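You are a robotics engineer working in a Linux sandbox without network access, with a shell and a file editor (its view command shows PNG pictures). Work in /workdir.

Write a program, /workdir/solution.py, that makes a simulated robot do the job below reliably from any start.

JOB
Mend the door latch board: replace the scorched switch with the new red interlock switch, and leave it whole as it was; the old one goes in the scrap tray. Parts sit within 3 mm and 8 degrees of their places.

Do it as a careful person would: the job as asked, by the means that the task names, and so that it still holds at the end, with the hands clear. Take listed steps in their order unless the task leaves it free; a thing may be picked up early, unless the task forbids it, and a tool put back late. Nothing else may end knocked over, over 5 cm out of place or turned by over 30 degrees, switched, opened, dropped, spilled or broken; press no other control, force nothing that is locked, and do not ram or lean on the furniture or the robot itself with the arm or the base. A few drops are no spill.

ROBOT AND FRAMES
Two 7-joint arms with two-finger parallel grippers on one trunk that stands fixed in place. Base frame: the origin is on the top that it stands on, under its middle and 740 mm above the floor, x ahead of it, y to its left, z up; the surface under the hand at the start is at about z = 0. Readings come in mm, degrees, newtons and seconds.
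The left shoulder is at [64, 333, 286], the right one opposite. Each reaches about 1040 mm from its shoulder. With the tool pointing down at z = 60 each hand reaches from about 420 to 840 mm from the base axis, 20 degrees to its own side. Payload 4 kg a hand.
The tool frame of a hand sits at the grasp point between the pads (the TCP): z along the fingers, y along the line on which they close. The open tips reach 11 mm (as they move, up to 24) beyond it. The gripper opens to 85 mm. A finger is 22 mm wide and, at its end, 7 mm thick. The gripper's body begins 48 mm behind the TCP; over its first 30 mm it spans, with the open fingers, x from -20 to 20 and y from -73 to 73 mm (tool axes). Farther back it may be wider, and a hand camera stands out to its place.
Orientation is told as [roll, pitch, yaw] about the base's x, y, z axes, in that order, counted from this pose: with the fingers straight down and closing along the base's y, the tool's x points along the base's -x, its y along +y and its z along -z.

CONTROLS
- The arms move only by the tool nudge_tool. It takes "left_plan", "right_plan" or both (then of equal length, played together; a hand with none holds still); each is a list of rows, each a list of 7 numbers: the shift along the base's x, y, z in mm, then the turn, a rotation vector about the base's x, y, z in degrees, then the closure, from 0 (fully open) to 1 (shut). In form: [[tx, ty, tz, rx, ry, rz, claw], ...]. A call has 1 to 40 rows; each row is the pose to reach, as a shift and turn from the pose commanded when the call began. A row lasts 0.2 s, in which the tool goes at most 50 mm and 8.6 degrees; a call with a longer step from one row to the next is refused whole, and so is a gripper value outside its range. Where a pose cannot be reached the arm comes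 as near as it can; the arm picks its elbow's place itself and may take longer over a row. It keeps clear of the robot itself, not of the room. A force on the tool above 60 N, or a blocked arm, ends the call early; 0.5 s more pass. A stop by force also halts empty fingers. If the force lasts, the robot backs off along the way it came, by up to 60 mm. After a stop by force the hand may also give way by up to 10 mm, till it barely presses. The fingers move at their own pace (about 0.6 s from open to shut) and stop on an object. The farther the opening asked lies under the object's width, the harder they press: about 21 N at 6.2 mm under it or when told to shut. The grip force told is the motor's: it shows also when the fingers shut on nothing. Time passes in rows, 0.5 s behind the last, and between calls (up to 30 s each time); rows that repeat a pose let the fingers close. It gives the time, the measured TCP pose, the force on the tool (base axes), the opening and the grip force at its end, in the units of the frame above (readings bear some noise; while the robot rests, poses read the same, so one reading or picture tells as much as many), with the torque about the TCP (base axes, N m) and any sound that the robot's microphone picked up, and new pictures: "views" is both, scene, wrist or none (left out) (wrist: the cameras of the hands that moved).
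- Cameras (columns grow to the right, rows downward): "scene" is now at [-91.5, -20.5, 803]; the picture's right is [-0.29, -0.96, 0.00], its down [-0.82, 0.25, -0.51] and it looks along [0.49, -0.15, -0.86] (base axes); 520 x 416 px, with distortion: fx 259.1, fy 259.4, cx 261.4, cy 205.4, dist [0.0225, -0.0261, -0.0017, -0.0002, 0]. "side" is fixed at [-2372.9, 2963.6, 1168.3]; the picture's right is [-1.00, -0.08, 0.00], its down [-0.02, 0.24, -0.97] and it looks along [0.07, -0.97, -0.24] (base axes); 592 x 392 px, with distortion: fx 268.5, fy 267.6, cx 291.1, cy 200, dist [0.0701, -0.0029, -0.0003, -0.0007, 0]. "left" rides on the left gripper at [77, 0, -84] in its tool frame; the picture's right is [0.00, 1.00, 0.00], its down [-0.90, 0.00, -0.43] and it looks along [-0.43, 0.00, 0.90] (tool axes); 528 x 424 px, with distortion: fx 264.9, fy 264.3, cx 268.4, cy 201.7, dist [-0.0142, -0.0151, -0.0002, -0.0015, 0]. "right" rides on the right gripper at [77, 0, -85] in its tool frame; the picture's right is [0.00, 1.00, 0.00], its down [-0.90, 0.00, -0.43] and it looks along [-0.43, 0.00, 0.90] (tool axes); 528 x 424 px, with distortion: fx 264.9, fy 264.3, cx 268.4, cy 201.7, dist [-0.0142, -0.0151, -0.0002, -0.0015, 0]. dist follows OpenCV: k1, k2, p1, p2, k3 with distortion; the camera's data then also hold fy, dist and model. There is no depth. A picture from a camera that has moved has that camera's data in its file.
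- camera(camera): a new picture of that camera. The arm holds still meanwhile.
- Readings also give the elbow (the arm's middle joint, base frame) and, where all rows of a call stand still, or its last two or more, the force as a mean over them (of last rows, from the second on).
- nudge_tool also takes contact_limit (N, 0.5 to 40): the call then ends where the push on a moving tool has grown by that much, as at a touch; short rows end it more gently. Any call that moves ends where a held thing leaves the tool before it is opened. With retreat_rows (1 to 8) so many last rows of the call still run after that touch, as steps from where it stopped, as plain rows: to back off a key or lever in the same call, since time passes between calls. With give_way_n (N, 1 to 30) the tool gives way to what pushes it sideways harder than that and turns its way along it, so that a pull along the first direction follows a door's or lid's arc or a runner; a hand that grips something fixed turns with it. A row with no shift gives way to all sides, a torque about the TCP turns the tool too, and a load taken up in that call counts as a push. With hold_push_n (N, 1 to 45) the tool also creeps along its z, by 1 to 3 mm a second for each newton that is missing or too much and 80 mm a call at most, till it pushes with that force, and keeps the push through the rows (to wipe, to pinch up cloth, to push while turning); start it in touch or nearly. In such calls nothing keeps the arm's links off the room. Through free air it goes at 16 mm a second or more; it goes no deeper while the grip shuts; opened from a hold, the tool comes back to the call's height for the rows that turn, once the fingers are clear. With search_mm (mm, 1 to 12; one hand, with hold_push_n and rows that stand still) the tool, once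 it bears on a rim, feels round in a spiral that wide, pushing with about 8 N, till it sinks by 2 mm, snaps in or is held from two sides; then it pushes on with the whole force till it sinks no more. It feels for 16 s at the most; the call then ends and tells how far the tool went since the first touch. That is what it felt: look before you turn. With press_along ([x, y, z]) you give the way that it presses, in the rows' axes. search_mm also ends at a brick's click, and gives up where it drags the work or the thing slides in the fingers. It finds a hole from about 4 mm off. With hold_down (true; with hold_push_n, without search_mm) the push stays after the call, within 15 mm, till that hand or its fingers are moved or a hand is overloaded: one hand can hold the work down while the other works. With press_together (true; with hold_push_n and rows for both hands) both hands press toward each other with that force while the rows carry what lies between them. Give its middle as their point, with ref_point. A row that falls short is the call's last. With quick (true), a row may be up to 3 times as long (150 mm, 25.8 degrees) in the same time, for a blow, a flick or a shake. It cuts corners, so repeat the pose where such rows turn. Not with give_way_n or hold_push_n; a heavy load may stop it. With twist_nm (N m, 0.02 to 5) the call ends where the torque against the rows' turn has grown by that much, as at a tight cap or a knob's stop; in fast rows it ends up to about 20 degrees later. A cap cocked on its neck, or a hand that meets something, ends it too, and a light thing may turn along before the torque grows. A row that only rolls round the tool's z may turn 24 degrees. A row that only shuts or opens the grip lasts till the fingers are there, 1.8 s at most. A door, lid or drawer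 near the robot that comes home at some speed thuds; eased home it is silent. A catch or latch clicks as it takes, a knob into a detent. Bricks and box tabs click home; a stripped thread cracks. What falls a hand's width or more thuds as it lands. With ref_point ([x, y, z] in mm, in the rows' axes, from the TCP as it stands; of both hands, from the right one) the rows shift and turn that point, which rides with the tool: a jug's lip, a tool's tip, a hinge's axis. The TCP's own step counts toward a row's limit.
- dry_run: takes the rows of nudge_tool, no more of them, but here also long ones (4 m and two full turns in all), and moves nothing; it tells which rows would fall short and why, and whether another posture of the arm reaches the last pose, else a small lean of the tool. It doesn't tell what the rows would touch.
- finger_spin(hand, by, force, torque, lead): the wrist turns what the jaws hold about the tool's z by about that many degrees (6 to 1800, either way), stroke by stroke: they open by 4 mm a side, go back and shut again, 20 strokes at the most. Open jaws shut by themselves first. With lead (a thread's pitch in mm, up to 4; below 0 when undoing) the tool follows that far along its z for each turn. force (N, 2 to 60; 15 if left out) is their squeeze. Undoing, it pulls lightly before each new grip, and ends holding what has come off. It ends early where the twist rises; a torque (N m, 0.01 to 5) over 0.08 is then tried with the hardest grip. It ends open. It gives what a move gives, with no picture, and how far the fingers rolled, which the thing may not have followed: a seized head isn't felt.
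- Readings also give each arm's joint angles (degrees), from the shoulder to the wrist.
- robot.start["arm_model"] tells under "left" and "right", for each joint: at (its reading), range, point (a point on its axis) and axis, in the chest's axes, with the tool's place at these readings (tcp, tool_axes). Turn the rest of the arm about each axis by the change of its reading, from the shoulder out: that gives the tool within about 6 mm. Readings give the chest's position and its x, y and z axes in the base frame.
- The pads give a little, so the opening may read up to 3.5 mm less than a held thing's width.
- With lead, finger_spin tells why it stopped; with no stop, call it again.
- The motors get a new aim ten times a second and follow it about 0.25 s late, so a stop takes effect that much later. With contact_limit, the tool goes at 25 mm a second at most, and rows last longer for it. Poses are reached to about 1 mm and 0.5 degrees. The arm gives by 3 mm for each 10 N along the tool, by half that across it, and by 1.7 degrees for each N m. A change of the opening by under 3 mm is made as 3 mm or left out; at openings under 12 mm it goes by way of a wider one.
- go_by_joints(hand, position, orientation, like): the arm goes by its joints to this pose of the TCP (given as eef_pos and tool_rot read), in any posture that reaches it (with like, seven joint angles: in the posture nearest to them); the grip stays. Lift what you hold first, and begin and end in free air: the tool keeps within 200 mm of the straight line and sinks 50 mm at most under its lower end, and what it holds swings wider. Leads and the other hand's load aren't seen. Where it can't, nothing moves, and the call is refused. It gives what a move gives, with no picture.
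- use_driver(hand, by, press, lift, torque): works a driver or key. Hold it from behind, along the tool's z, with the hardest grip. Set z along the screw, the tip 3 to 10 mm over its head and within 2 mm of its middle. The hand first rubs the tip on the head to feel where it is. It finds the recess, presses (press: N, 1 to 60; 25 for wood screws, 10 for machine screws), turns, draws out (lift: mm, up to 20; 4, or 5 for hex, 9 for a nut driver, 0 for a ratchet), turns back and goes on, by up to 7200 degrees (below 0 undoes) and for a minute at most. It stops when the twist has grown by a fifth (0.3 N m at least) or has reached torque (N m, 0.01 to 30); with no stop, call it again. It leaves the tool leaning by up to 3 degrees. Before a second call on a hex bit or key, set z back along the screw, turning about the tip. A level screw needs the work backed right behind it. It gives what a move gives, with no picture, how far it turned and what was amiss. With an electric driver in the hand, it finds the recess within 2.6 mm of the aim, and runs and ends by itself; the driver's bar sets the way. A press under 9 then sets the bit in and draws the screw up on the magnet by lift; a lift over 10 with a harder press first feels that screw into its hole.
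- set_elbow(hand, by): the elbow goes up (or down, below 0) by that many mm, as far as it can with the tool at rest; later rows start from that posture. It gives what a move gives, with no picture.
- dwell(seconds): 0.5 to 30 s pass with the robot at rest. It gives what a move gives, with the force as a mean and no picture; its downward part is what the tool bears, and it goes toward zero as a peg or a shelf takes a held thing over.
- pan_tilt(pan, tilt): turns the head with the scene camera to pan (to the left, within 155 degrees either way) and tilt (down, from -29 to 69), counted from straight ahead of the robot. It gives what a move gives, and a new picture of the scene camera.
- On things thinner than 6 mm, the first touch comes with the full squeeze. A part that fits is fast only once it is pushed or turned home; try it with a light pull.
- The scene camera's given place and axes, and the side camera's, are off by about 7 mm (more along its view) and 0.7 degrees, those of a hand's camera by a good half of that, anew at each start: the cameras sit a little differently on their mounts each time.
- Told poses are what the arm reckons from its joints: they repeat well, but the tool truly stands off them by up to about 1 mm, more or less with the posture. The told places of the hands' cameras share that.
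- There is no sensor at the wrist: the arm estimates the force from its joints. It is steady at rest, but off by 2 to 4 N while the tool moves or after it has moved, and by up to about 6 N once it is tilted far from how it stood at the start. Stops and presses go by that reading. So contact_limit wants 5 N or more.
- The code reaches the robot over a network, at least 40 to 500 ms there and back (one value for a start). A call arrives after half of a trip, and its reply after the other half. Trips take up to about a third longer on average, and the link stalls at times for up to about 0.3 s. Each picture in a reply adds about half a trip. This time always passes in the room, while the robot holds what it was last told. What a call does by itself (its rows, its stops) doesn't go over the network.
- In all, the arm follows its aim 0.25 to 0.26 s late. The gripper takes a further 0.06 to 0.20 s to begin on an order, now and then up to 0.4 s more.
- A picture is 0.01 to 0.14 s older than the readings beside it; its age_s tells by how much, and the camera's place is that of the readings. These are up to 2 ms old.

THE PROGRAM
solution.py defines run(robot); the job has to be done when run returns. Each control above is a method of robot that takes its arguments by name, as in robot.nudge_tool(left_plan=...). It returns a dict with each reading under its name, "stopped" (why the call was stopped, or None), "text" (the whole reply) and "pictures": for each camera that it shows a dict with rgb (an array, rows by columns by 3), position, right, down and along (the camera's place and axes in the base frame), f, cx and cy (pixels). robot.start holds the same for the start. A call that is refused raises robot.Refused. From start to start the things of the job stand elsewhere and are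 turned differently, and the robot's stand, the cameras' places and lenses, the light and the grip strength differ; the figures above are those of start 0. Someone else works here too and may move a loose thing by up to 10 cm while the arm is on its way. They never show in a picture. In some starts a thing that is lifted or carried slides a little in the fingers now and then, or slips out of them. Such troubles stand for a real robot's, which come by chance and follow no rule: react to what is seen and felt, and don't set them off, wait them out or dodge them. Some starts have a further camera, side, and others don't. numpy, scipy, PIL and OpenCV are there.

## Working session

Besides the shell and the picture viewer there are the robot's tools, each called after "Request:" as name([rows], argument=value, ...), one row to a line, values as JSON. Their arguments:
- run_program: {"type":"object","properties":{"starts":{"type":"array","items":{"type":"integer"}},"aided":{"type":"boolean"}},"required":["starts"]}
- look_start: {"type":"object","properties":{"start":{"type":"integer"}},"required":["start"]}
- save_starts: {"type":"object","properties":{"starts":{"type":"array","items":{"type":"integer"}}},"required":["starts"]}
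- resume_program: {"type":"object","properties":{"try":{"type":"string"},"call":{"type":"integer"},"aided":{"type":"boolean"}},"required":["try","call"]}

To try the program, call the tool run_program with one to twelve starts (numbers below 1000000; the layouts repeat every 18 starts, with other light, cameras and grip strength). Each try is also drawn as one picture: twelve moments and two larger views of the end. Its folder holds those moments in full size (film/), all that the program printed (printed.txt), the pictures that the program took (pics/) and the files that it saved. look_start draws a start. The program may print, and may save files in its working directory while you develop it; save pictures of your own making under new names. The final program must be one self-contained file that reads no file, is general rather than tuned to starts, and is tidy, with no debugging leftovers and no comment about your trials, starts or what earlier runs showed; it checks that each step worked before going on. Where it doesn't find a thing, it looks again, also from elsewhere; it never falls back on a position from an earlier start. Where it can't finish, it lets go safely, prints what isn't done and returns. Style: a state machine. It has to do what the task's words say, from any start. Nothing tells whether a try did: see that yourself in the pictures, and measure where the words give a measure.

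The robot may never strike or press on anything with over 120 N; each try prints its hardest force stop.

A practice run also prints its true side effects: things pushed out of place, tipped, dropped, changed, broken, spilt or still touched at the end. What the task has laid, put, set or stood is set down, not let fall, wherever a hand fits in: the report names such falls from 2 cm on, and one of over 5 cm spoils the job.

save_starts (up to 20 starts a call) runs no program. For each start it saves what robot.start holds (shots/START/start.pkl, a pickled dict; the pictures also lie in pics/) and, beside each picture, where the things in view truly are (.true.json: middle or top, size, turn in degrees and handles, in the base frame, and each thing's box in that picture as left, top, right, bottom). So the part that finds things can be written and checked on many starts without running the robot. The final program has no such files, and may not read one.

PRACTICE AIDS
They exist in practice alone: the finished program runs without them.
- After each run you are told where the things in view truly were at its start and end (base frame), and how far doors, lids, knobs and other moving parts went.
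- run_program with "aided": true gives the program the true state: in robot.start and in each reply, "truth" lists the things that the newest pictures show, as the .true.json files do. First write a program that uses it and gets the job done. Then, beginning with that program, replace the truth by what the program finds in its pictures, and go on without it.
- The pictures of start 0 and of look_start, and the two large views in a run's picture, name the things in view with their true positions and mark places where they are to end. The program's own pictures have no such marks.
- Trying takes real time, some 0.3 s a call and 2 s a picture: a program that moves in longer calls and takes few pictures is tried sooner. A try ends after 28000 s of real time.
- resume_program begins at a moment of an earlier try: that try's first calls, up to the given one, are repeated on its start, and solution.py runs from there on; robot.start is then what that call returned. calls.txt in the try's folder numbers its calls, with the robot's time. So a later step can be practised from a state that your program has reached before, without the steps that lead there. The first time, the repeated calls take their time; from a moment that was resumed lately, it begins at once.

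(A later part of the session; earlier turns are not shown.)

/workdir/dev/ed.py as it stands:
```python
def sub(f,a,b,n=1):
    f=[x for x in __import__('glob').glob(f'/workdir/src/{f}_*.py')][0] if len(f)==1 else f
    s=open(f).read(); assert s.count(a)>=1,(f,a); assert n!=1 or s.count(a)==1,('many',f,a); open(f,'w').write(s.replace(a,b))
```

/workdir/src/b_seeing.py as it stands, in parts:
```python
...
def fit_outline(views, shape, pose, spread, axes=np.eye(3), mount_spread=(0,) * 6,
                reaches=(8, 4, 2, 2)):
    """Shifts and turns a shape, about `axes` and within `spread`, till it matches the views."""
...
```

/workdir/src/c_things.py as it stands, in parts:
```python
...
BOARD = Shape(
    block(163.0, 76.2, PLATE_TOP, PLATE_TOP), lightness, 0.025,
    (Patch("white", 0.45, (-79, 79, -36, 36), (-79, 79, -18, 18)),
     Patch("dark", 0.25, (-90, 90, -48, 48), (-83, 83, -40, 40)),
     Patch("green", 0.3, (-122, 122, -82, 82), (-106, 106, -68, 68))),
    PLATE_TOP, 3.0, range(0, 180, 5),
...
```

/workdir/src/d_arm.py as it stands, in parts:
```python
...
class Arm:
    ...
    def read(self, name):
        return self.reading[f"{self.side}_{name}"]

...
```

```bash
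cd /workdir && cat src/f_job.py
```

```text
# -------------------------------------------------------------------------------- job

HOVER = 100.0           # TCP height for carrying and for a close look
LOAD_HEIGHT = 68.0      # a carried part clears the board with its lowest corner this high
MOST_TROUBLES = 14      # on end, with no part brought to its place in between
MOST_STEPS = 200


class State(Enum):
    PREPARE = auto()
    SEARCH = auto()
    EXAMINE = auto()
    SET_RIGHT = auto()
    REMOVE_CAP = auto()
    REMOVE_BAR = auto()
    SCRAP_OLD = auto()
    FIT_SWITCH = auto()
    FIT_BAR = auto()
    FIT_CAP = auto()
    PRESS_CAP = auto()
    INSPECT = auto()
    RECOVER = auto()
    GIVE_UP = auto()
    WITHDRAW = auto()
    END = auto()


HEADWAY = (State.REMOVE_CAP, State.REMOVE_BAR, State.SCRAP_OLD,
           State.FIT_SWITCH, State.FIT_BAR, State.FIT_CAP)


def cheapest(options, *extra_costs):
    """Of (cost, option) pairs the one that costs least once its extra costs are counted in."""
    best = (np.inf, None)
    for cost, option in sorted(options, key=first):
        if cost >= best[0]:
            break
        for extra_cost in extra_costs:
            if cost < best[0]:
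                cost += extra_cost(option)
        if cost < best[0]:
            best = (cost, option)
    return best


class Job:
    """The state machine: each state does one step and checks it; what is known names the next."""

    def __init__(self, robot):
        self.robot = robot
        self.room = Room([np.zeros(3)] + [Linkage(robot.start, side).foot for side in SIDES])
        self.arms = [Arm(robot, side, self.room) for side in SIDES]
        self.arm = min(self.arms, key=lambda arm: abs(arm.pose.p[1]))
        self.stations = [0.65 * (self.arms[0].pose.p + self.arms[1].pose.p) / 2.0]
        self.steps = 0
        self.troubles = []      # the arm and the pose it tried, for each since the last headway
        self.inspected = False

    def run(self):
        steps = {
            State.PREPARE: self.prepare, State.SEARCH: self.search,
            State.EXAMINE: self.examine, State.SET_RIGHT: self.set_right,
            State.REMOVE_CAP: self.remove_cap, State.REMOVE_BAR: self.remove_bar,
            State.SCRAP_OLD: self.scrap_old, State.FIT_SWITCH: self.fit_switch,
            State.FIT_BAR: self.fit_bar, State.FIT_CAP: self.fit_cap,
            State.PRESS_CAP: self.press_cap, State.INSPECT: self.inspect,
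            State.RECOVER: self.recover, State.GIVE_UP: self.give_up, State.WITHDRAW: self.withdraw}
        state = State.PREPARE
        while state is not State.END:
            self.steps += 1
            try:
                steps[state]()
                state = self.after_success(state)
            except (Trouble, self.robot.Refused) as trouble:
                print(f"{state.name}: {trouble}")
                tried = self.arm.goal if isinstance(trouble, OutOfReach) else self.arm.aim
                self.troubles.append((self.arm, tried))
                state = self.after_trouble(state)
        undone = self.undone()
        print("Not done: " + "; ".join(undone) if undone else "The latch board is mended.")

    def after_success(self, state):
        room = self.room
        if state in (State.GIVE_UP, State.WITHDRAW):
            return State.WITHDRAW if state is State.GIVE_UP else State.END
        if state in HEADWAY:
            self.troubles.clear()
        if self.steps > MOST_STEPS:
            return State.GIVE_UP
        if room.lost():
            return State.SEARCH
        if room.doubtful():
            return State.EXAMINE
        if room.astray():
            return State.SET_RIGHT
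        if room.new.place is not Place.BOARD:
            if any(cap.place is Place.BOARD for cap in room.caps):
                return State.REMOVE_CAP
            if room.bar.place is Place.BOARD:
                return State.REMOVE_BAR
        if room.old.place is not Place.TRAY:
            return State.SCRAP_OLD
        if room.new.place is not Place.BOARD:
            return State.FIT_SWITCH
        if room.bar.place is not Place.BOARD:
            return State.FIT_BAR
        if any(cap.place is Place.BOARD and not cap.fast for cap in room.caps):
            return State.PRESS_CAP
        if any(cap.place is not Place.BOARD for cap in room.caps):
            return State.FIT_CAP
        return State.WITHDRAW if self.inspected else State.INSPECT

    def after_trouble(self, state):
        if state in (State.GIVE_UP, State.WITHDRAW):
            return self.after_success(state)
        return State.RECOVER if len(self.troubles) < MOST_TROUBLES else State.GIVE_UP

    def undone(self):
        room = self.room
        undone = [f"the {part.name} is not on the board" for part in room.kept
                  if part.place is not Place.BOARD]
        undone += [f"a {cap.name} is not pushed home" for cap in room.caps
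                   if cap.place is Place.BOARD and not cap.fast]
        if room.old.place is not Place.TRAY:
            undone.append(f"the {room.old.name} is not in the scrap tray")
        return undone or ([] if self.inspected else ["the last inspection"])

    # states

    def prepare(self):
        for arm in self.arms:
            arm.rise_to(HIGH)
        self.engage(self.arm)
        self.survey(self.stations[0])

    def search(self):
        thing = self.room.lost()[0]
        if thing.pose is not None:
            for view in self.views_of(thing.pose.p, 230.0):
                self.room.search(thing, [view], thing.pose.p, 1.5 * SEARCH_RADIUS)
                if not thing.lost:
                    return
        self.survey(self.next_station())
        if thing.lost:
            raise Trouble(f"the {thing.name} is not to be seen")

    def examine(self):
        part = self.room.doubtful()[0]
        self.engage(self.arm_for(part.centre))
        self.calibrate()
        self.arm.set_opening(FULL_OPENING)
        views = list(self.views_of(part.centre, 82.0, ahead=-45.0))
        if len(views) < 2:
            raise Trouble(f"no camera can be brought near the {part.name}")
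        self.room.examine(part, views)

    def set_right(self):
        """Brings a fallen part onto the mat, or a quarter turn nearer to upright."""
        part = self.room.astray()[0]
        wrong_side_up = part.turns_to_upright(part.pose.R) > 0
        turn_over = (wrong_side_up and part is not self.room.bar
                     and not self.room.board.is_under(part.centre))
        spots = self.room.free_spots(part, self.room.board.pose.p)
        self.take(part, spots, Part.turning_holds if turn_over else Part.holds)
        self.put_on_mat(spots, topple=wrong_side_up and part is self.room.bar)

    def remove_cap(self):
        cap = next(cap for cap in self.room.caps if cap.place is Place.BOARD)
        cap.fast = False
        self.lay_aside(cap)

    def remove_bar(self):
        self.lay_aside(self.room.bar)

    def scrap_old(self):
        tray, old = self.room.tray, self.room.old
        spots = [(0.0, Pose.of_thing(TRAY_FLOOR * UP, yaw)) for yaw in range(0, 360, 30)]
        self.take(old, on(tray, spots))
        spot_in_tray = self.carry_to(tray, spots)[0]
        self.set_down(tray.pose @ spot_in_tray)
        self.let_go(Place.TRAY)
        self.check_scrapped([self.look_from_above()])

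    def fit_switch(self):
        self.fit(self.room.new)

    def fit_bar(self):
        self.fit(self.room.bar)

    def fit_cap(self):
        self.fit(next(cap for cap in self.room.caps if cap.place is not Place.BOARD))

    def press_cap(self):
        """Presses a cap that has not snapped on with the tips of the shut fingers."""
        cap = next(cap for cap in self.room.caps if cap.place is Place.BOARD and not cap.fast)
        hold = self.hover_over(cap, [(0.0, cap.pose)])
        arm, planned = self.arm, cap.pose @ hold.taking
        lowest_edge = PAD_HALF_WIDTH * -np.sign(round(planned.tilt))
        top = cap.pose.at_height(cap.corners[:, 2].max()).p
        tool = tips_at(top, planned.yaw, planned.tilt) @ Pose([-lowest_edge, 0.0, 0.0])
        arm.set_opening(0.0)
        arm.straight(tool.shifted(12.0 * UP), 3.0, contact_limit=TOUCH)
        touch = arm.straight(tool.shifted(-6.0 * UP), 1.0, contact_limit=TOUCH)
        if not touch["stopped"] or arm.pose.p[2] > tool.p[2] + 4.0:
            cap.lose()
            raise Trouble(f"the {cap.name} does not stand as high as it should")
        cap.fast = arm.push_down(25.0)
        self.check_seated(cap, self.look_from_above())
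        if not cap.fast:
            raise Trouble(f"the {cap.name} was not pushed hard enough")

    def inspect(self):
        """A last look at the scrap tray and at the caps, which hold bar and switch down."""
        room = self.room
        self.check_scrapped(self.views_of(room.tray.pose.p, 180.0))
        self.engage(self.arm_for(room.board.pose.p))
        self.calibrate()
        views = list(self.views_of(room.board.pose.p, 130.0, ahead=35.0, count=2))
        if not views:
            raise Trouble("no camera can be brought over the board")
        for cap in room.caps:
            self.check_seated(cap, *views)
        self.inspected = True

    def recover(self):
        """Gets the hand empty and clear, so that any step can follow."""
        arm = self.arm
        if arm.folded:
            return
        if not arm.load:
            arm.set_opening(max(arm.opening + 4.0, 20.0))
        arm.rise_to(HOVER, 10.0)
        if arm.load:
            self.put_on_mat(self.room.free_spots(arm.load, arm.pose.p))

    def give_up(self):
        arm = self.arm
        if arm.load:
            arm.straight(arm.aim.at_height(10.0), 3.0, contact_limit=TOUCH)
            self.let_go(Place.LOOSE)

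    def withdraw(self):
        if not self.arm.folded:
            self.arm.rise_to(HOVER + 50.0)

    # looking

    def engage(self, arm):
        for other in self.arms:
            if other is not arm:
                other.fold()
        self.arm = arm
        arm.unfold()

    def arm_for(self, point):
        """The working arm, unless the other one is clearly better placed to look at a point."""
        def awkwardness(arm):
            distance = flat_distance(point, arm.linkage.shoulder)
            return abs(distance - 430.0) + 150.0 * (arm is not self.arm)

        return min(self.arms, key=awkwardness)

    def views_of(self, point, z, ahead=0.0, count=4):
        """Views of a point from several sides, each taken when it is asked for."""
        self.engage(self.arm_for(point))
        return self.arm.look_from(self.arm.viewpoints(point, z, ahead, count))

    def look_from_above(self):
        self.arm.rise_to(HOVER, 10.0)
        return self.arm.look()

    def survey(self, station):
        views = list(self.views_of(station, HIGH))
        self.room.map_mat(views)
        for thing in self.room.lost() if self.room.mat.any() and views else []:
            self.room.search(thing, views, station, 500.0)

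    def next_station(self):
        """A place over bare mat, within reach and well off those looked from so far."""
        points = self.room.mat_points[::8, ::8].reshape(-1, 3)
        within_reach = np.linalg.norm(points, axis=1) < 520.0
        points = points[within_reach & (self.room.free_room(points) > 70.0)]
        if not len(points):
            return self.stations[0]
        apart = np.min([flat_distance(points, station) for station in self.stations], axis=0)
        self.stations.append(points[np.abs(apart - 260.0).argmin()])
        return self.stations[-1]

    def calibrate(self):
        """Finds, once, the camera's true place on the hand from views of the white plate."""
        arm, board = self.arm, self.room.board
        if arm.calibrated:
            return
        views = list(arm.look_from(arm.viewpoints(board.pose.p, 130.0, 35.0, 4, sway=25.0)))
        if len(views) < 2:
            raise Trouble(f"the {arm.side} camera cannot be brought over the board")
        places = []
        for view in views:
            self.room.search(board, [view], board.pose.p, SEARCH_RADIUS)
            places.append(board.pose.p)
        guess = Pose(np.mean(places, axis=0), board.pose.R)
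        fit = fit_outline(views, BOARD, guess, (10, 10, 0, 0, 0, 5),
                          mount_spread=(4, 4, 7, 0.4, 0.4, 0.4), reaches=(20, 12, 6, 3, 2, 2))
        if fit.support < WELL_MATCHED or not fit.mount.is_near(Pose(), 30.0, 2.5):
            board.lose()
            raise Trouble("the views of the latch board do not agree")
        for view in views:
            view.camera = view.camera @ fit.mount
        self.room.note(board, fit.pose, views)
        arm.mount, arm.calibrated = fit.mount, True

    def past_load(self, view):
        return view.without([self.arm.load_pose(view.tool).apply(self.arm.load.shape.corners)])

    def measure_hold(self, view):
        """Measures how the part sits between the fingers."""
        arm, part = self.arm, self.arm.load
        long = part is self.room.bar
        fit = fit_outline([view], part.shape, arm.load_pose(view.tool),
                          (4, 1, 0, 0, 3 * long, 1 * long), axes=turn(view.tool.yaw * UP))
        if fit.support < 0.3:
            raise Trouble(f"the {part.name} sits badly in the fingers")
        tool = fit.pose.inverse() @ view.tool
        arm.hold = Hold(tool, tool, arm.hold.width)

    def check_seated(self, part, *views):
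        for view in views:
            self.room.measure(self.room.board, view)
            spread = (2, 2, 0, 0, 0, 0 if part.shape is CAP else 2)
            fit = fit_outline([view], part.shape, part.pose, spread, reaches=(4, 2, 2))
            if fit.support > MATCHED and part.distance_from(fit.pose) < 2.5:
                return
        part.lose()
        raise Trouble(f"the {part.name} is not seen in its place")

    def check_scrapped(self, views):
        tray, old = self.room.tray, self.room.old
        for view in views:
            score, pose = spot([view], SCORCHED, tray.pose.p, 60.0, TRAY_FLOOR, tray.is_under)
            if score > SCRAPPED:
                old.pose = pose
                return
        old.lose()
        raise Trouble(f"the {old.name} is not seen in the tray")

    # planning

    def effort(self, arm, tool):
        """How hard it is to work at a tool pose and see from there, and how it went before."""
        if np.any(self.room.gap(tool.apply(HAND_BALLS[:, :3])) < HAND_BALLS[:, 3] + 2.0):
            return np.inf
        effort = arm.posture(tool)[0]
        on_the_way = [levelled(tool).at_height(HOVER)]
        if is_steep(tool):
            on_the_way += [tool.at_height(LEAN_HEIGHT), levelled(tool).at_height(LEAN_HEIGHT)]
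        for pose in on_the_way:
            if effort < np.inf:
                effort = max(effort, arm.posture(pose)[0])
        if self.room.board.is_under(tool.p):
            effort += self.room.board.gap(tool.apply(HAND_BALLS[-1, :3]) * [1, 1, 0]) / 60.0
        for troubled_arm, pose in self.troubles:
            if troubled_arm is arm and flat_distance(pose.p, tool.p) < 30.0:
                effort += 2.0 if pose.apart(tool)[1] < 8.0 else 0.7
        return effort

    def best_target(self, arm, putting, targets, yaw):
        """The easiest of the targets for a hand that comes turned to `yaw`, with its cost."""
        return cheapest(targets, lambda target: abs(wrap(target.yaw + putting.yaw - yaw)) / 360.0,
                        lambda target: self.effort(arm, target @ putting))

    def best_grasp(self, part, targets, ways=Part.holds):
        """The easiest arm and hold for taking a part to one of the targets; None if none."""
        def taking_cost(grasp):
            arm, hold = grasp
            tool = part.pose @ hold.taking
            return abs(wrap(tool.yaw - arm.pose.yaw)) / 360.0 + self.effort(arm, tool)

        def putting_cost(grasp):
            arm, hold = grasp
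            return self.best_target(arm, hold.putting, targets, (part.pose @ hold.taking).yaw)[0]

        holds = ways(part, lambda points: self.room.gap(points, but=part))
        grasps = [(cost + 2.0 * (arm is not self.arm), (arm, hold))
                  for arm in self.arms for cost, hold in holds]
        return cheapest(grasps, taking_cost, putting_cost)[1]

    # handling

    def lay_aside(self, part):
        spots = self.room.free_spots(part, part.centre)
        self.take(part, spots)
        self.put_on_mat(spots)

    def take(self, part, targets, ways=Part.holds):
        """Takes a part up for one of the targets, or else moves it to where that is easier."""
        stuck = part.place is Place.LOOSE and part.fumbles > 2
        if not stuck and self.best_grasp(part, targets, ways):
            self.pick(part, targets, ways)
            return
        goal = min(targets, key=first)[1].p if targets else part.centre
        spots = [(cost + abs(wrap(spot.yaw - 100.0 * len(self.troubles))) / 90.0, spot)
                 for cost, spot in self.room.free_spots(part, goal)]
        if stuck or part.place is Place.LOOSE and not self.best_grasp(part, spots):
            self.push_clear(part)
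        else:
            self.pick(part, spots)
            self.put_on_mat(spots)
        raise Trouble(f"the {part.name} had to be moved first")

    def hover_over(self, part, targets, ways=Part.holds):
        """Brings a hand over a part, measures where that is now, and gives the hold for it."""
        for _ in range(5):
            grasp = self.best_grasp(part, targets, ways)
            if not grasp:
                if part.place is Place.LOOSE:
                    part.lose()
                raise Trouble(f"no hand can reach the {part.name}")
            arm, hold = grasp
            self.engage(arm)
            if not arm.calibrated:
                self.calibrate()
                continue
            planned = part.pose @ hold.taking
            arm.travel(planned.at_height(HOVER))
            arm.set_opening(hold.width + FINGER_PLAY)
            self.room.measure(self.room.board if part.place is Place.BOARD else part, arm.look())
            if planned.is_near(part.pose @ hold.taking, 15.0, 10.0):
                return hold
        raise Trouble(f"the {part.name} does not stay put")

    def push_clear(self, part):
        """Pushes a part that the fingers cannot get round a little way into the open."""
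        part.fumbles = 0
        push = self.hover_over(part, [(0.0, part.pose)], Part.pushes)
        arm, start, end = self.arm, part.pose @ push.taking, part.pose @ push.putting
        arm.set_opening(0.0)
        arm.straight(start.at_height(arm.aim.p[2]))
        part.lose()
        arm.straight(start, 3.0, contact_limit=TOUCH)
        arm.straight(end.at_height(arm.aim.p[2]), 2.0, contact_limit=TOUCH)
        arm.rise_to(HOVER, 10.0)

    def pick(self, part, targets, ways=Part.holds):
        hold = self.hover_over(part, targets, ways)
        part.fumbles += 1
        arm, seated = self.arm, part.place is Place.BOARD
        arm.straight((part.pose @ hold.taking).shifted(20.0 * UP))
        self.room.measure(self.room.board if seated else part, arm.look())
        tool = part.pose @ hold.taking
        if flat_distance(tool.p, arm.pose.p) > 5.0:
            raise Trouble(f"the hand is not over the {part.name}")
        arm.straight(tool, 3.0, contact_limit=TOUCH)
        if arm.pose.p[2] > tool.p[2] + 2.5:
            part.lose()
            raise Trouble(f"the fingers met something above the {part.name}")
        arm.set_opening(0.0)
        if abs(arm.opening - hold.width) > 2.5:
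            part.lose()
            raise Trouble(f"the fingers did not get hold of the {part.name}")
        arm.load, arm.hold = part, hold.moved(tool.inverse() @ arm.pose)
        part.place, part.doubtful, part.fumbles = Place.HAND, not hold.keeps_level, 0
        off_the_pins = arm.aim.shifted((6.0 + part.pin_length * seated) * UP)
        arm.straight(off_the_pins, 2.0, contact_limit=35.0)
        arm.rise_to(max(HOVER, LOAD_HEIGHT + tool.p[2] - part.corners[:, 2].min()), 10.0)

    def easiest(self, targets):
        """The target to which the load is brought most easily."""
        arm = self.arm
        target = self.best_target(arm, arm.hold.putting, targets, arm.pose.yaw)[1]
        if target is None:
            raise OutOfReach(f"the {arm.side} hand finds no place for the {arm.load.name}")
        return target

    def carry_over(self, target):
        """Carries the load over a target, and gives the view from there."""
        self.arm.travel(levelled(target @ self.arm.hold.putting).at_height(HOVER))
        return self.arm.look()

    def carry_to(self, thing, targets):
        """Carries the load over one of these poses in a thing's frame; gives it, and the view."""
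        for _ in range(4):
            before, target = thing.pose, self.easiest(on(thing, targets))
            view = self.carry_over(target)
            self.room.measure(thing, self.past_load(view))
            if thing.pose.is_near(before, 15.0, 10.0):
                return before.inverse() @ target, view
        raise Trouble(f"the {thing.name} does not stay put")

    def put_on_mat(self, spots, topple=False):
        part, target = self.arm.load, self.easiest(spots)
        self.room.use_up(target.p)
        view = self.past_load(self.carry_over(target))
        length, width = part.halves[0, :2] + 18.0
        area = flat_grid(np.arange(-length, length, 2.0), np.arange(-width, width, 2.0), 0.0)
        if view.share("green", target.apply(area)) < 0.93:
            raise Trouble(f"the place meant for the {part.name} is not free")
        self.set_down(target)
        self.let_go(Place.LOOSE)
        if topple:
            self.push_over()
        view = self.look_from_above()
        if not part.doubtful:
            self.room.measure(part, view)

    def set_down(self, target):
        """Lowers the load till it rests on the target's floor."""
        arm, part = self.arm, self.arm.load
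        tool = target @ arm.hold.putting
        if is_steep(tool):
            arm.lean_to(tool)
        arm.straight(tool.at_height(min(tool.p[2] + 30.0, arm.aim.p[2])), 10.0)
        touch = arm.straight(tool.shifted(-7.0 * UP), 2.0, contact_limit=TOUCH)
        if not touch["stopped"] or arm.pose.p[2] > tool.p[2] + 12.0:
            raise Trouble(f"the {part.name} found no footing")
        part.pose = arm.load_pose(tool).shifted((arm.pose.p - tool.p) * [1, 1, 0])

    def let_go(self, place):
        arm = self.arm
        arm.load.place, arm.load = place, None
        arm.set_opening(arm.opening + FINGER_PLAY + 2.0)

    def push_over(self):
        """Tips the bar, which stands on edge between the open fingers, onto its face."""
        arm = self.arm
        droop = PAD_HALF_WIDTH * abs(arm.aim.R[2, 0])
        tips = arm.aim.apply([0.0, 0.0, TIP_REACH])[2] - droop
        arm.straight(arm.aim.shifted((12.0 - tips) * UP))
        arm.straight(arm.aim @ Pose([0.0, arm.opening / 2.0 + 8.0, 0.0]), 2.0, contact_limit=TOUCH)

    def fit(self, part):
        """Puts a part on its pins or posts, if it can the way round that it was."""
        board = self.room.board
        seats = [(2.5 * bool(yaw), part.seat.turned(yaw)) for yaw in part.turns]
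        self.take(part, on(board, seats))
        arm = self.arm
        seat, view = self.carry_to(board, seats)
        self.measure_hold(view)
        ready = (board.pose @ seat).shifted((part.pin_length + 4.0) * UP)
        arm.straight(ready @ arm.hold.putting, 3.0, contact_limit=TOUCH)
        view = arm.look()
        self.measure_hold(view)
        self.room.measure(board, self.past_load(view))

        tool = board.pose @ seat @ arm.hold.putting
        arm.heard_snap = False
        arm.straight(tool.at_height(arm.aim.p[2]))
        arm.straight(tool.shifted(-6.0 * UP), 1.0, contact_limit=TOUCH)
        if arm.pose.p[2] > tool.p[2] + 3.5:
            arm.feel_in()
        if arm.pose.p[2] > tool.p[2] + 3.5:
            raise Trouble(f"the {part.name} did not go on")
        if part in self.room.caps:
            part.fast = arm.push_down(8.0) or arm.heard_snap
        part.pose = board.pose @ part.seat
        self.let_go(Place.BOARD)
        self.check_seated(part, self.look_from_above())


def on(thing, targets):
    """Targets that are given in a thing's frame, in the base frame."""
    return [(cost, thing.pose @ pose) for cost, pose in targets]


def run(robot):
    Job(robot).run()
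```

```bash
cd /workdir && python3 - <<'E'
exec(open('dev/ed.py').read())
sub('f',"""        fit = fit_outline(views, BOARD, guess, (10, 10, 0, 0, 0, 5),
                          mount_spread=(4, 4, 7, 0.4, 0.4, 0.4), reaches=(20, 12, 6, 3, 2, 2))""","""        fit = fit_outline(views, BOARD, guess, (10, 10, 0, 0, 0, 5),
                          mount_spread=(4, 4, 7, 0.1, 0.1, 0.1), reaches=(20, 12, 6, 3, 2, 2))""")
E
cat src/a_geometry.py src/b_seeing.py
```

```text
"""Mends the microwave door latch board.

The two retainer caps and the keeper bar are taken off and laid aside, the scorched
switch goes into the scrap tray, the red switch goes onto its pins, and bar and caps
are put back. Everything is found with the hand cameras. One arm works at a time while
the other stands folded over its base. Lengths are in mm, angles in degrees.
"""
import contextlib
import copy
import itertools
from dataclasses import dataclass, replace
from enum import Enum, auto
from typing import Callable

import cv2
import numpy as np
from scipy.optimize import least_squares
from scipy.spatial.transform import Rotation


class Trouble(Exception):
    """A step did not work; the job looks at things afresh and goes on from there."""


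class OutOfReach(Trouble):
    """An arm found no posture or no way for a pose; it has touched nothing."""


# --------------------------------------------------------------------------- geometry

UP = np.array([0.0, 0.0, 1.0])
FINGERS_DOWN = np.diag([-1.0, 1.0, -1.0])
FULL_OPENING = 85.3
TIP_REACH = 24.4            # nearly shut fingertips beyond the TCP
PAD_HALF_WIDTH = 11.0


def first(pair):
    return pair[0]


def wrap(angle):
    return (angle + 180.0) % 360.0 - 180.0


def turn(vector):
    return Rotation.from_rotvec(vector, degrees=True).as_matrix()


def turn_vector(matrix):
    return Rotation.from_matrix(matrix).as_rotvec(degrees=True)


def heading(angle):
    return np.array([np.cos(np.radians(angle)), np.sin(np.radians(angle)), 0.0])


def bearing(vector):
    return np.degrees(np.arctan2(vector[1], vector[0]))


def flat_distance(a, b):
    return np.linalg.norm((np.asarray(a) - b)[..., :2], axis=-1)


def flat_grid(xs, ys, z):
    return np.array([(x, y, z) for x in xs for y in ys], float)


class Pose:
    """A place p and axes R. Yaw is about the vertical, tilt about the pose's own y."""

    def __init__(self, p=(0.0, 0.0, 0.0), R=None):
        self.p = np.array(p, float)
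        self.R = np.eye(3) if R is None else R

    @classmethod
    def of_thing(cls, p, yaw=0.0, tilt=0.0):
        return cls(p, turn([0, 0, yaw]) @ turn([0, tilt, 0]))

    @classmethod
    def of_tool(cls, p, yaw, tilt=0.0):
        return cls(p, cls.of_thing(p, yaw, tilt).R @ FINGERS_DOWN)

    def __matmul__(self, other):
        return Pose(self.apply(other.p), self.R @ other.R)

    def apply(self, points):
        return np.asarray(points, float) @ self.R.T + self.p

    def local(self, points):
        return (np.asarray(points, float) - self.p) @ self.R

    def inverse(self):
        return Pose(-self.p @ self.R, self.R.T)

    def shifted(self, shift):
        return Pose(self.p + shift, self.R)

    def turned(self, yaw):
        return Pose(self.p, turn(yaw * UP) @ self.R)

    def at_height(self, z):
        return Pose([self.p[0], self.p[1], z], self.R)

    def toward(self, other, share):
        rotation = turn(share * turn_vector(other.R @ self.R.T))
        return Pose(self.p + share * (other.p - self.p), rotation @ self.R)

    def apart(self, other):
        """The distance and the angle to another pose."""
        return np.linalg.norm(other.p - self.p), np.linalg.norm(turn_vector(other.R @ self.R.T))

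    def is_near(self, other, distance, angle):
        return np.all(np.less(self.apart(other), (distance, angle)))

    @property
    def yaw(self):
        return bearing(self.R[:, 1]) - 90.0

    @property
    def tilt(self):
        return np.degrees(np.arctan(-self.R[2, 0] / self.R[2, 2]))


# ----------------------------------------------------------------------------- seeing

MAT_COLOUR = np.array([0.726, 1.0, 0.86], np.float32)      # the green mat in white light
COLOURS = {     # bounds on log(red / green), log(blue / green) and log(brightness)
    "green": ((-0.7, -0.45, -9), (-0.15, 0.05, 9)),
    "white": ((-0.14, -0.25, 0.0), (0.16, 0.2, 9)),
    "dark": ((-0.14, -0.25, -9), (0.2, 0.35, -0.1)),
    "yellow": ((-0.05, -3.0, -9), (0.36, -0.5, 9)),
    "gold": ((-0.05, -3.0, -9), (0.45, -0.28, 9)),
    "orange": ((0.36, -3.0, -9), (3.0, -0.26, 9)),
    "red": ((0.25, -0.26, -9), (3.0, 0.4, 9)),
    "sooty": ((-0.03, -0.42, -9), (3.0, 0.3, 0.05)),
    "blue": ((-3.0, 0.25, -9), (0.0, 3.0, 9)),
}


class View:
    """One picture of a hand camera, balanced on the mat's colour."""

    def __init__(self, picture, tool, opening, mount):
        axes = np.array([picture["right"], picture["down"], picture["along"]]).T
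        self.camera = Pose(picture["position"], Rotation.from_matrix(axes).as_matrix()) @ mount
        self.tool = tool
        self.focal = np.array([picture["f"], picture.get("fy", picture["f"])])
        self.centre = np.array([picture["cx"], picture["cy"]])
        self.distortion = picture.get("dist", np.zeros(5))
        self.clear = np.ones(picture["rgb"].shape[:2], np.float32)
        for finger in finger_corners(opening):
            self.hide(tool.apply(finger))
        rgb = cv2.GaussianBlur(picture["rgb"].astype(np.float32), (0, 0), 0.7) + 4.0
        self.rgb = rgb / self.mat_colour(rgb) * MAT_COLOUR
        red, green, blue = np.log(self.rgb).transpose(2, 0, 1)
        self.tones = np.dstack([red - green, blue - green, green])

    def mat_colour(self, rgb):
        """The mat is the greenest wide thing in a picture."""
        pixels = rgb[::3, ::3][self.clear[::3, ::3] > 0]
        greenness = np.log(pixels[:, 1] / pixels[:, 0])
        mat = pixels[np.abs(greenness - np.percentile(greenness, 88) + 0.03) < 0.08]
        return np.median(mat, axis=0)

    def project(self, points, camera=None):
        local = (camera or self.camera).local(points)
        x, y = np.moveaxis(local[..., :2] / np.maximum(local[..., 2:], 10.0), -1, 0)
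        k1, k2, p1, p2, k3 = self.distortion
        r2 = np.minimum(x * x + y * y, 2.0)
        gain = 1 + r2 * (k1 + r2 * (k2 + r2 * k3)) + 2 * (p1 * y + p2 * x) * (r2 < 2.0)
        distorted = np.stack([x * gain + p2 * r2, y * gain + p1 * r2], axis=-1)
        return distorted * self.focal + self.centre

    def hide(self, corners, margin=3):
        """Leaves out of account what the convex solid with these corners covers."""
        hull = cv2.convexHull(np.clip(self.project(corners), -9999, 9999).astype(np.int32))
        cv2.fillConvexPoly(self.clear, hull, 0.0)
        cv2.polylines(self.clear, [hull], True, 0.0, 2 * margin)

    def without(self, solids):
        """This view with some more solids hidden."""
        view = copy.copy(self)
        view.clear = self.clear.copy()
        for corners in solids:
            view.hide(corners)
        return view

    def shows_hole(self, face, radius):
        """Above 0 if a face, which looks along its z, is uneven round its middle; 0 if unseen."""
        sight = face.local(self.camera.p)
        if sight[2] < 0.25 * np.linalg.norm(sight):
            return 0.0
        across = Pose.of_thing((0, 0, 0), bearing(sight))
        lines = radius * flat_grid((-0.25, 0, 0.25), np.linspace(-1, 1, 11), 0)
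        pixels = self.project((face @ across).apply(lines))
        shades = np.log(sample(self.rgb[..., 0], pixels) + 0.01).reshape(3, -1)
        return min(shades.std(axis=1).mean(), 0.3) - 0.06

    def colour(self, name):
        low, high = COLOURS[name]
        return cv2.inRange(self.tones, low, high).astype(np.float32) / 255.0

    def votes(self, colour, pixels):
        """At each pixel 1 for the colour, -1 for another and 0 where nothing is seen."""
        return sample((2.0 * self.colour(colour) - 1.0) * self.clear, pixels)

    def share(self, colour, points):
        """How much of what is seen at these points has the colour."""
        pixels = self.project(points)
        seen = sample(self.clear, pixels)
        return (sample(self.colour(colour), pixels) * seen).sum() / max(seen.sum(), 1.0)


def finger_corners(opening):
    """The corners of convex solids that hold the fingers and the palm, in the tool frame."""
    gap = opening / 2.0 + 1.0
    tip = TIP_REACH - 13.5 * (opening / FULL_OPENING) ** 2.5
    finger = [(11, gap, tip), (11, gap + 6, tip), (13, gap, tip - 65), (13, gap + 22, tip - 42)]
    link = [(15, gap + 8, tip - 45), (15, gap + 26, tip - 42), (20, 12, -70), (20, 66, -75)]
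    solids = [[(x * front, y * side, z) for x, y, z in corners for front in (-1, 1)]
              for corners in (finger, link) for side in (-1, 1)]
    return np.array(solids, float)


def sample(image, pixels, interpolation=cv2.INTER_LINEAR):
    """The picture's values at these pixels; 0 outside it."""
    grid = np.clip(pixels, -9, 9999).astype(np.float32)
    return cv2.remap(image, grid if grid.ndim == 3 else grid[None], None,
                     interpolation).reshape(grid.shape[:-1])


def grid_points(centre, radius, step, z):
    """A level square lattice; rows run along y, columns along x."""
    offsets = np.arange(-int(radius / step), int(radius / step) + 1) * step
    x, y = np.meshgrid(centre[0] + offsets, centre[1] + offsets)
    return np.dstack([x, y, np.full_like(x, z)])


def inside(points, rectangle):
    x_low, x_high, y_low, y_high = rectangle
    x, y = points[..., 0], points[..., 1]
    return (x >= x_low) & (x <= x_high) & (y >= y_low) & (y <= y_high)


@dataclass(frozen=True)
class Patch:
    """A level area of a thing or round it that has a colour, or with weight < 0 has not."""
    colour: str
    weight: float
    rectangle: tuple
    hole: tuple = (1, 0, 1, 0)

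    def covers(self, points):
        return inside(points, self.rectangle) & ~inside(points, self.hole)


def spot(views, shape, centre, radius, floor=0.0, allowed=None):
    """The best match of a shape's colour pattern, seen from above: its score and its pose."""
    reach = max(np.hypot(*np.abs(patch.rectangle).reshape(2, 2).max(1)) for patch in shape.patches)
    points = grid_points(centre, radius + reach, shape.grain, floor + shape.pattern_height)
    pixels = [view.project(points) for view in views]
    seen = np.maximum(sum(sample(view.clear, at) for view, at in zip(views, pixels)), 1.0)
    votes = {colour: sum(view.votes(colour, at) for view, at in zip(views, pixels)) / seen
             for colour in {patch.colour for patch in shape.patches}}
    barred = flat_distance(points, centre) > radius
    if allowed:
        barred |= ~allowed(points)
    best = (-np.inf, None)
    for yaw in shape.search_yaws:
        local = Pose.of_thing((0, 0, 0), yaw).local(grid_points((0, 0), reach, shape.grain, 0))
        score = 0.0
        for patch in shape.patches:
            kernel = patch.covers(local).astype(np.float32)
            score += cv2.filter2D(votes[patch.colour], -1, kernel * patch.weight / kernel.sum())
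        score[barred] = -np.inf
        index = np.unravel_index(score.argmax(), score.shape)
        if score[index] > best[0]:
            best = (score[index], Pose.of_thing(points[index] - shape.pattern_height * UP, yaw))
    return best


class Outline:
    """Points along a shape's silhouette in a view, and the picture's edge next to each."""

    def __init__(self, view, shape, pose, camera, reach):
        self.view = view
        corners = view.project(pose.apply(shape.corners), camera)
        hull = cv2.convexHull(corners.astype(np.float32), returnPoints=False).ravel()
        hull = np.r_[hull, hull[0]]
        sides = np.diff(corners[hull], axis=0)
        run = np.r_[0.0, np.cumsum(np.linalg.norm(sides, axis=1))]
        marks = np.linspace(0.0, run[-1], 201)[1:-1]
        points = np.array([np.interp(marks, run, column) for column in shape.corners[hull].T]).T
        normals = sides[np.searchsorted(run, marks) - 1] @ [[0, -1], [1, 0]]
        normals /= np.linalg.norm(normals, axis=1, keepdims=True)
        pixels = view.project(pose.apply(points), camera)
        seen = sample(view.clear, pixels) > 0.99

        across = np.arange(-reach - 1.0, reach + 1.01, 0.25)
        lines = pixels[:, None] + across[:, None] * normals[:, None]
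        profiles = sample(shape.contrast(view), lines, cv2.INTER_CUBIC)
        unhidden = sample(view.clear, lines) > 0.99
        fall = (profiles[:, :-4] - profiles[:, 4:]) * unhidden[:, :-4] * unhidden[:, 4:]
        peak = np.clip(fall.argmax(axis=1), 2, fall.shape[1] - 3)
        before, top, after = (fall[np.arange(len(peak)), peak + k] for k in (-2, 0, 2))
        bend = np.minimum(before - 2 * top + after, -1e-6)
        offset = across[peak + 2] + 0.25 * (before - after) / bend
        found = seen & (top > shape.least_edge) & (top >= np.maximum(before, after))

        self.seen = points[seen]
        self.points, self.normals = points[found], normals[found]
        self.edges = (pixels + offset[:, None] * normals)[found]

    def misses(self, pose, camera):
        """By how many pixels the silhouette lies outside the edges."""
        pixels = self.view.project(pose.apply(self.points), camera)
        return ((pixels - self.edges) * self.normals).sum(axis=1)


@dataclass
class Fit:
    pose: Pose
    mount: Pose         # the correction found for the camera's place
    support: float      # the share of the visible silhouette that lies on an edge


def softened(misses, scale):
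    """Misses that hardly grow beyond `scale`, so that stray edges count for little."""
    return np.sign(misses) * scale * np.sqrt(np.log1p((misses / scale) ** 2))


def fit_outline(views, shape, pose, spread, axes=np.eye(3), mount_spread=(0,) * 6,
                reaches=(8, 4, 2, 2)):
    """Shifts and turns a shape, about `axes` and within `spread`, till it matches the views."""
    scale = np.r_[spread, mount_spread, 0.4]
    free = np.flatnonzero(scale)

    def unpack(values):
        change = np.zeros(len(scale))
        change[free] = values * scale[free]
        moved = Pose(pose.p + axes @ change[:3], turn(axes @ change[3:6]) @ pose.R)
        return moved, Pose(change[6:9], turn(change[9:12])), change[12]

    def misses(values):
        moved, mount, swell = unpack(values)
        return np.hstack([line.misses(moved, line.view.camera @ mount) for line in lines]) + swell

    def residuals(values):
        return np.r_[softened(misses(values), 0.2 * reach), 0.3 * values[:-1], values[-1]]

    values = np.zeros(len(free))
    for reach in reaches:
        moved, mount, _ = unpack(values)
        lines = [Outline(view, shape, moved, view.camera @ mount, reach) for view in views]
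        values = least_squares(residuals, values, max_nfev=25).x
    seen = np.vstack([line.seen for line in lines])
    met = np.vstack([line.points for line in lines])[np.abs(misses(values)) < 0.8]
    support = len(met) / max(len(seen), 40)
    if shape.ends_from:
        ends_met, ends_seen = (np.sum(np.abs(points[:, 0]) > shape.ends_from)
                               for points in (met, seen))
        support = min(support, 0.25 + ends_met / max(ends_seen, 6))
    return Fit(*unpack(values)[:2], support)
```

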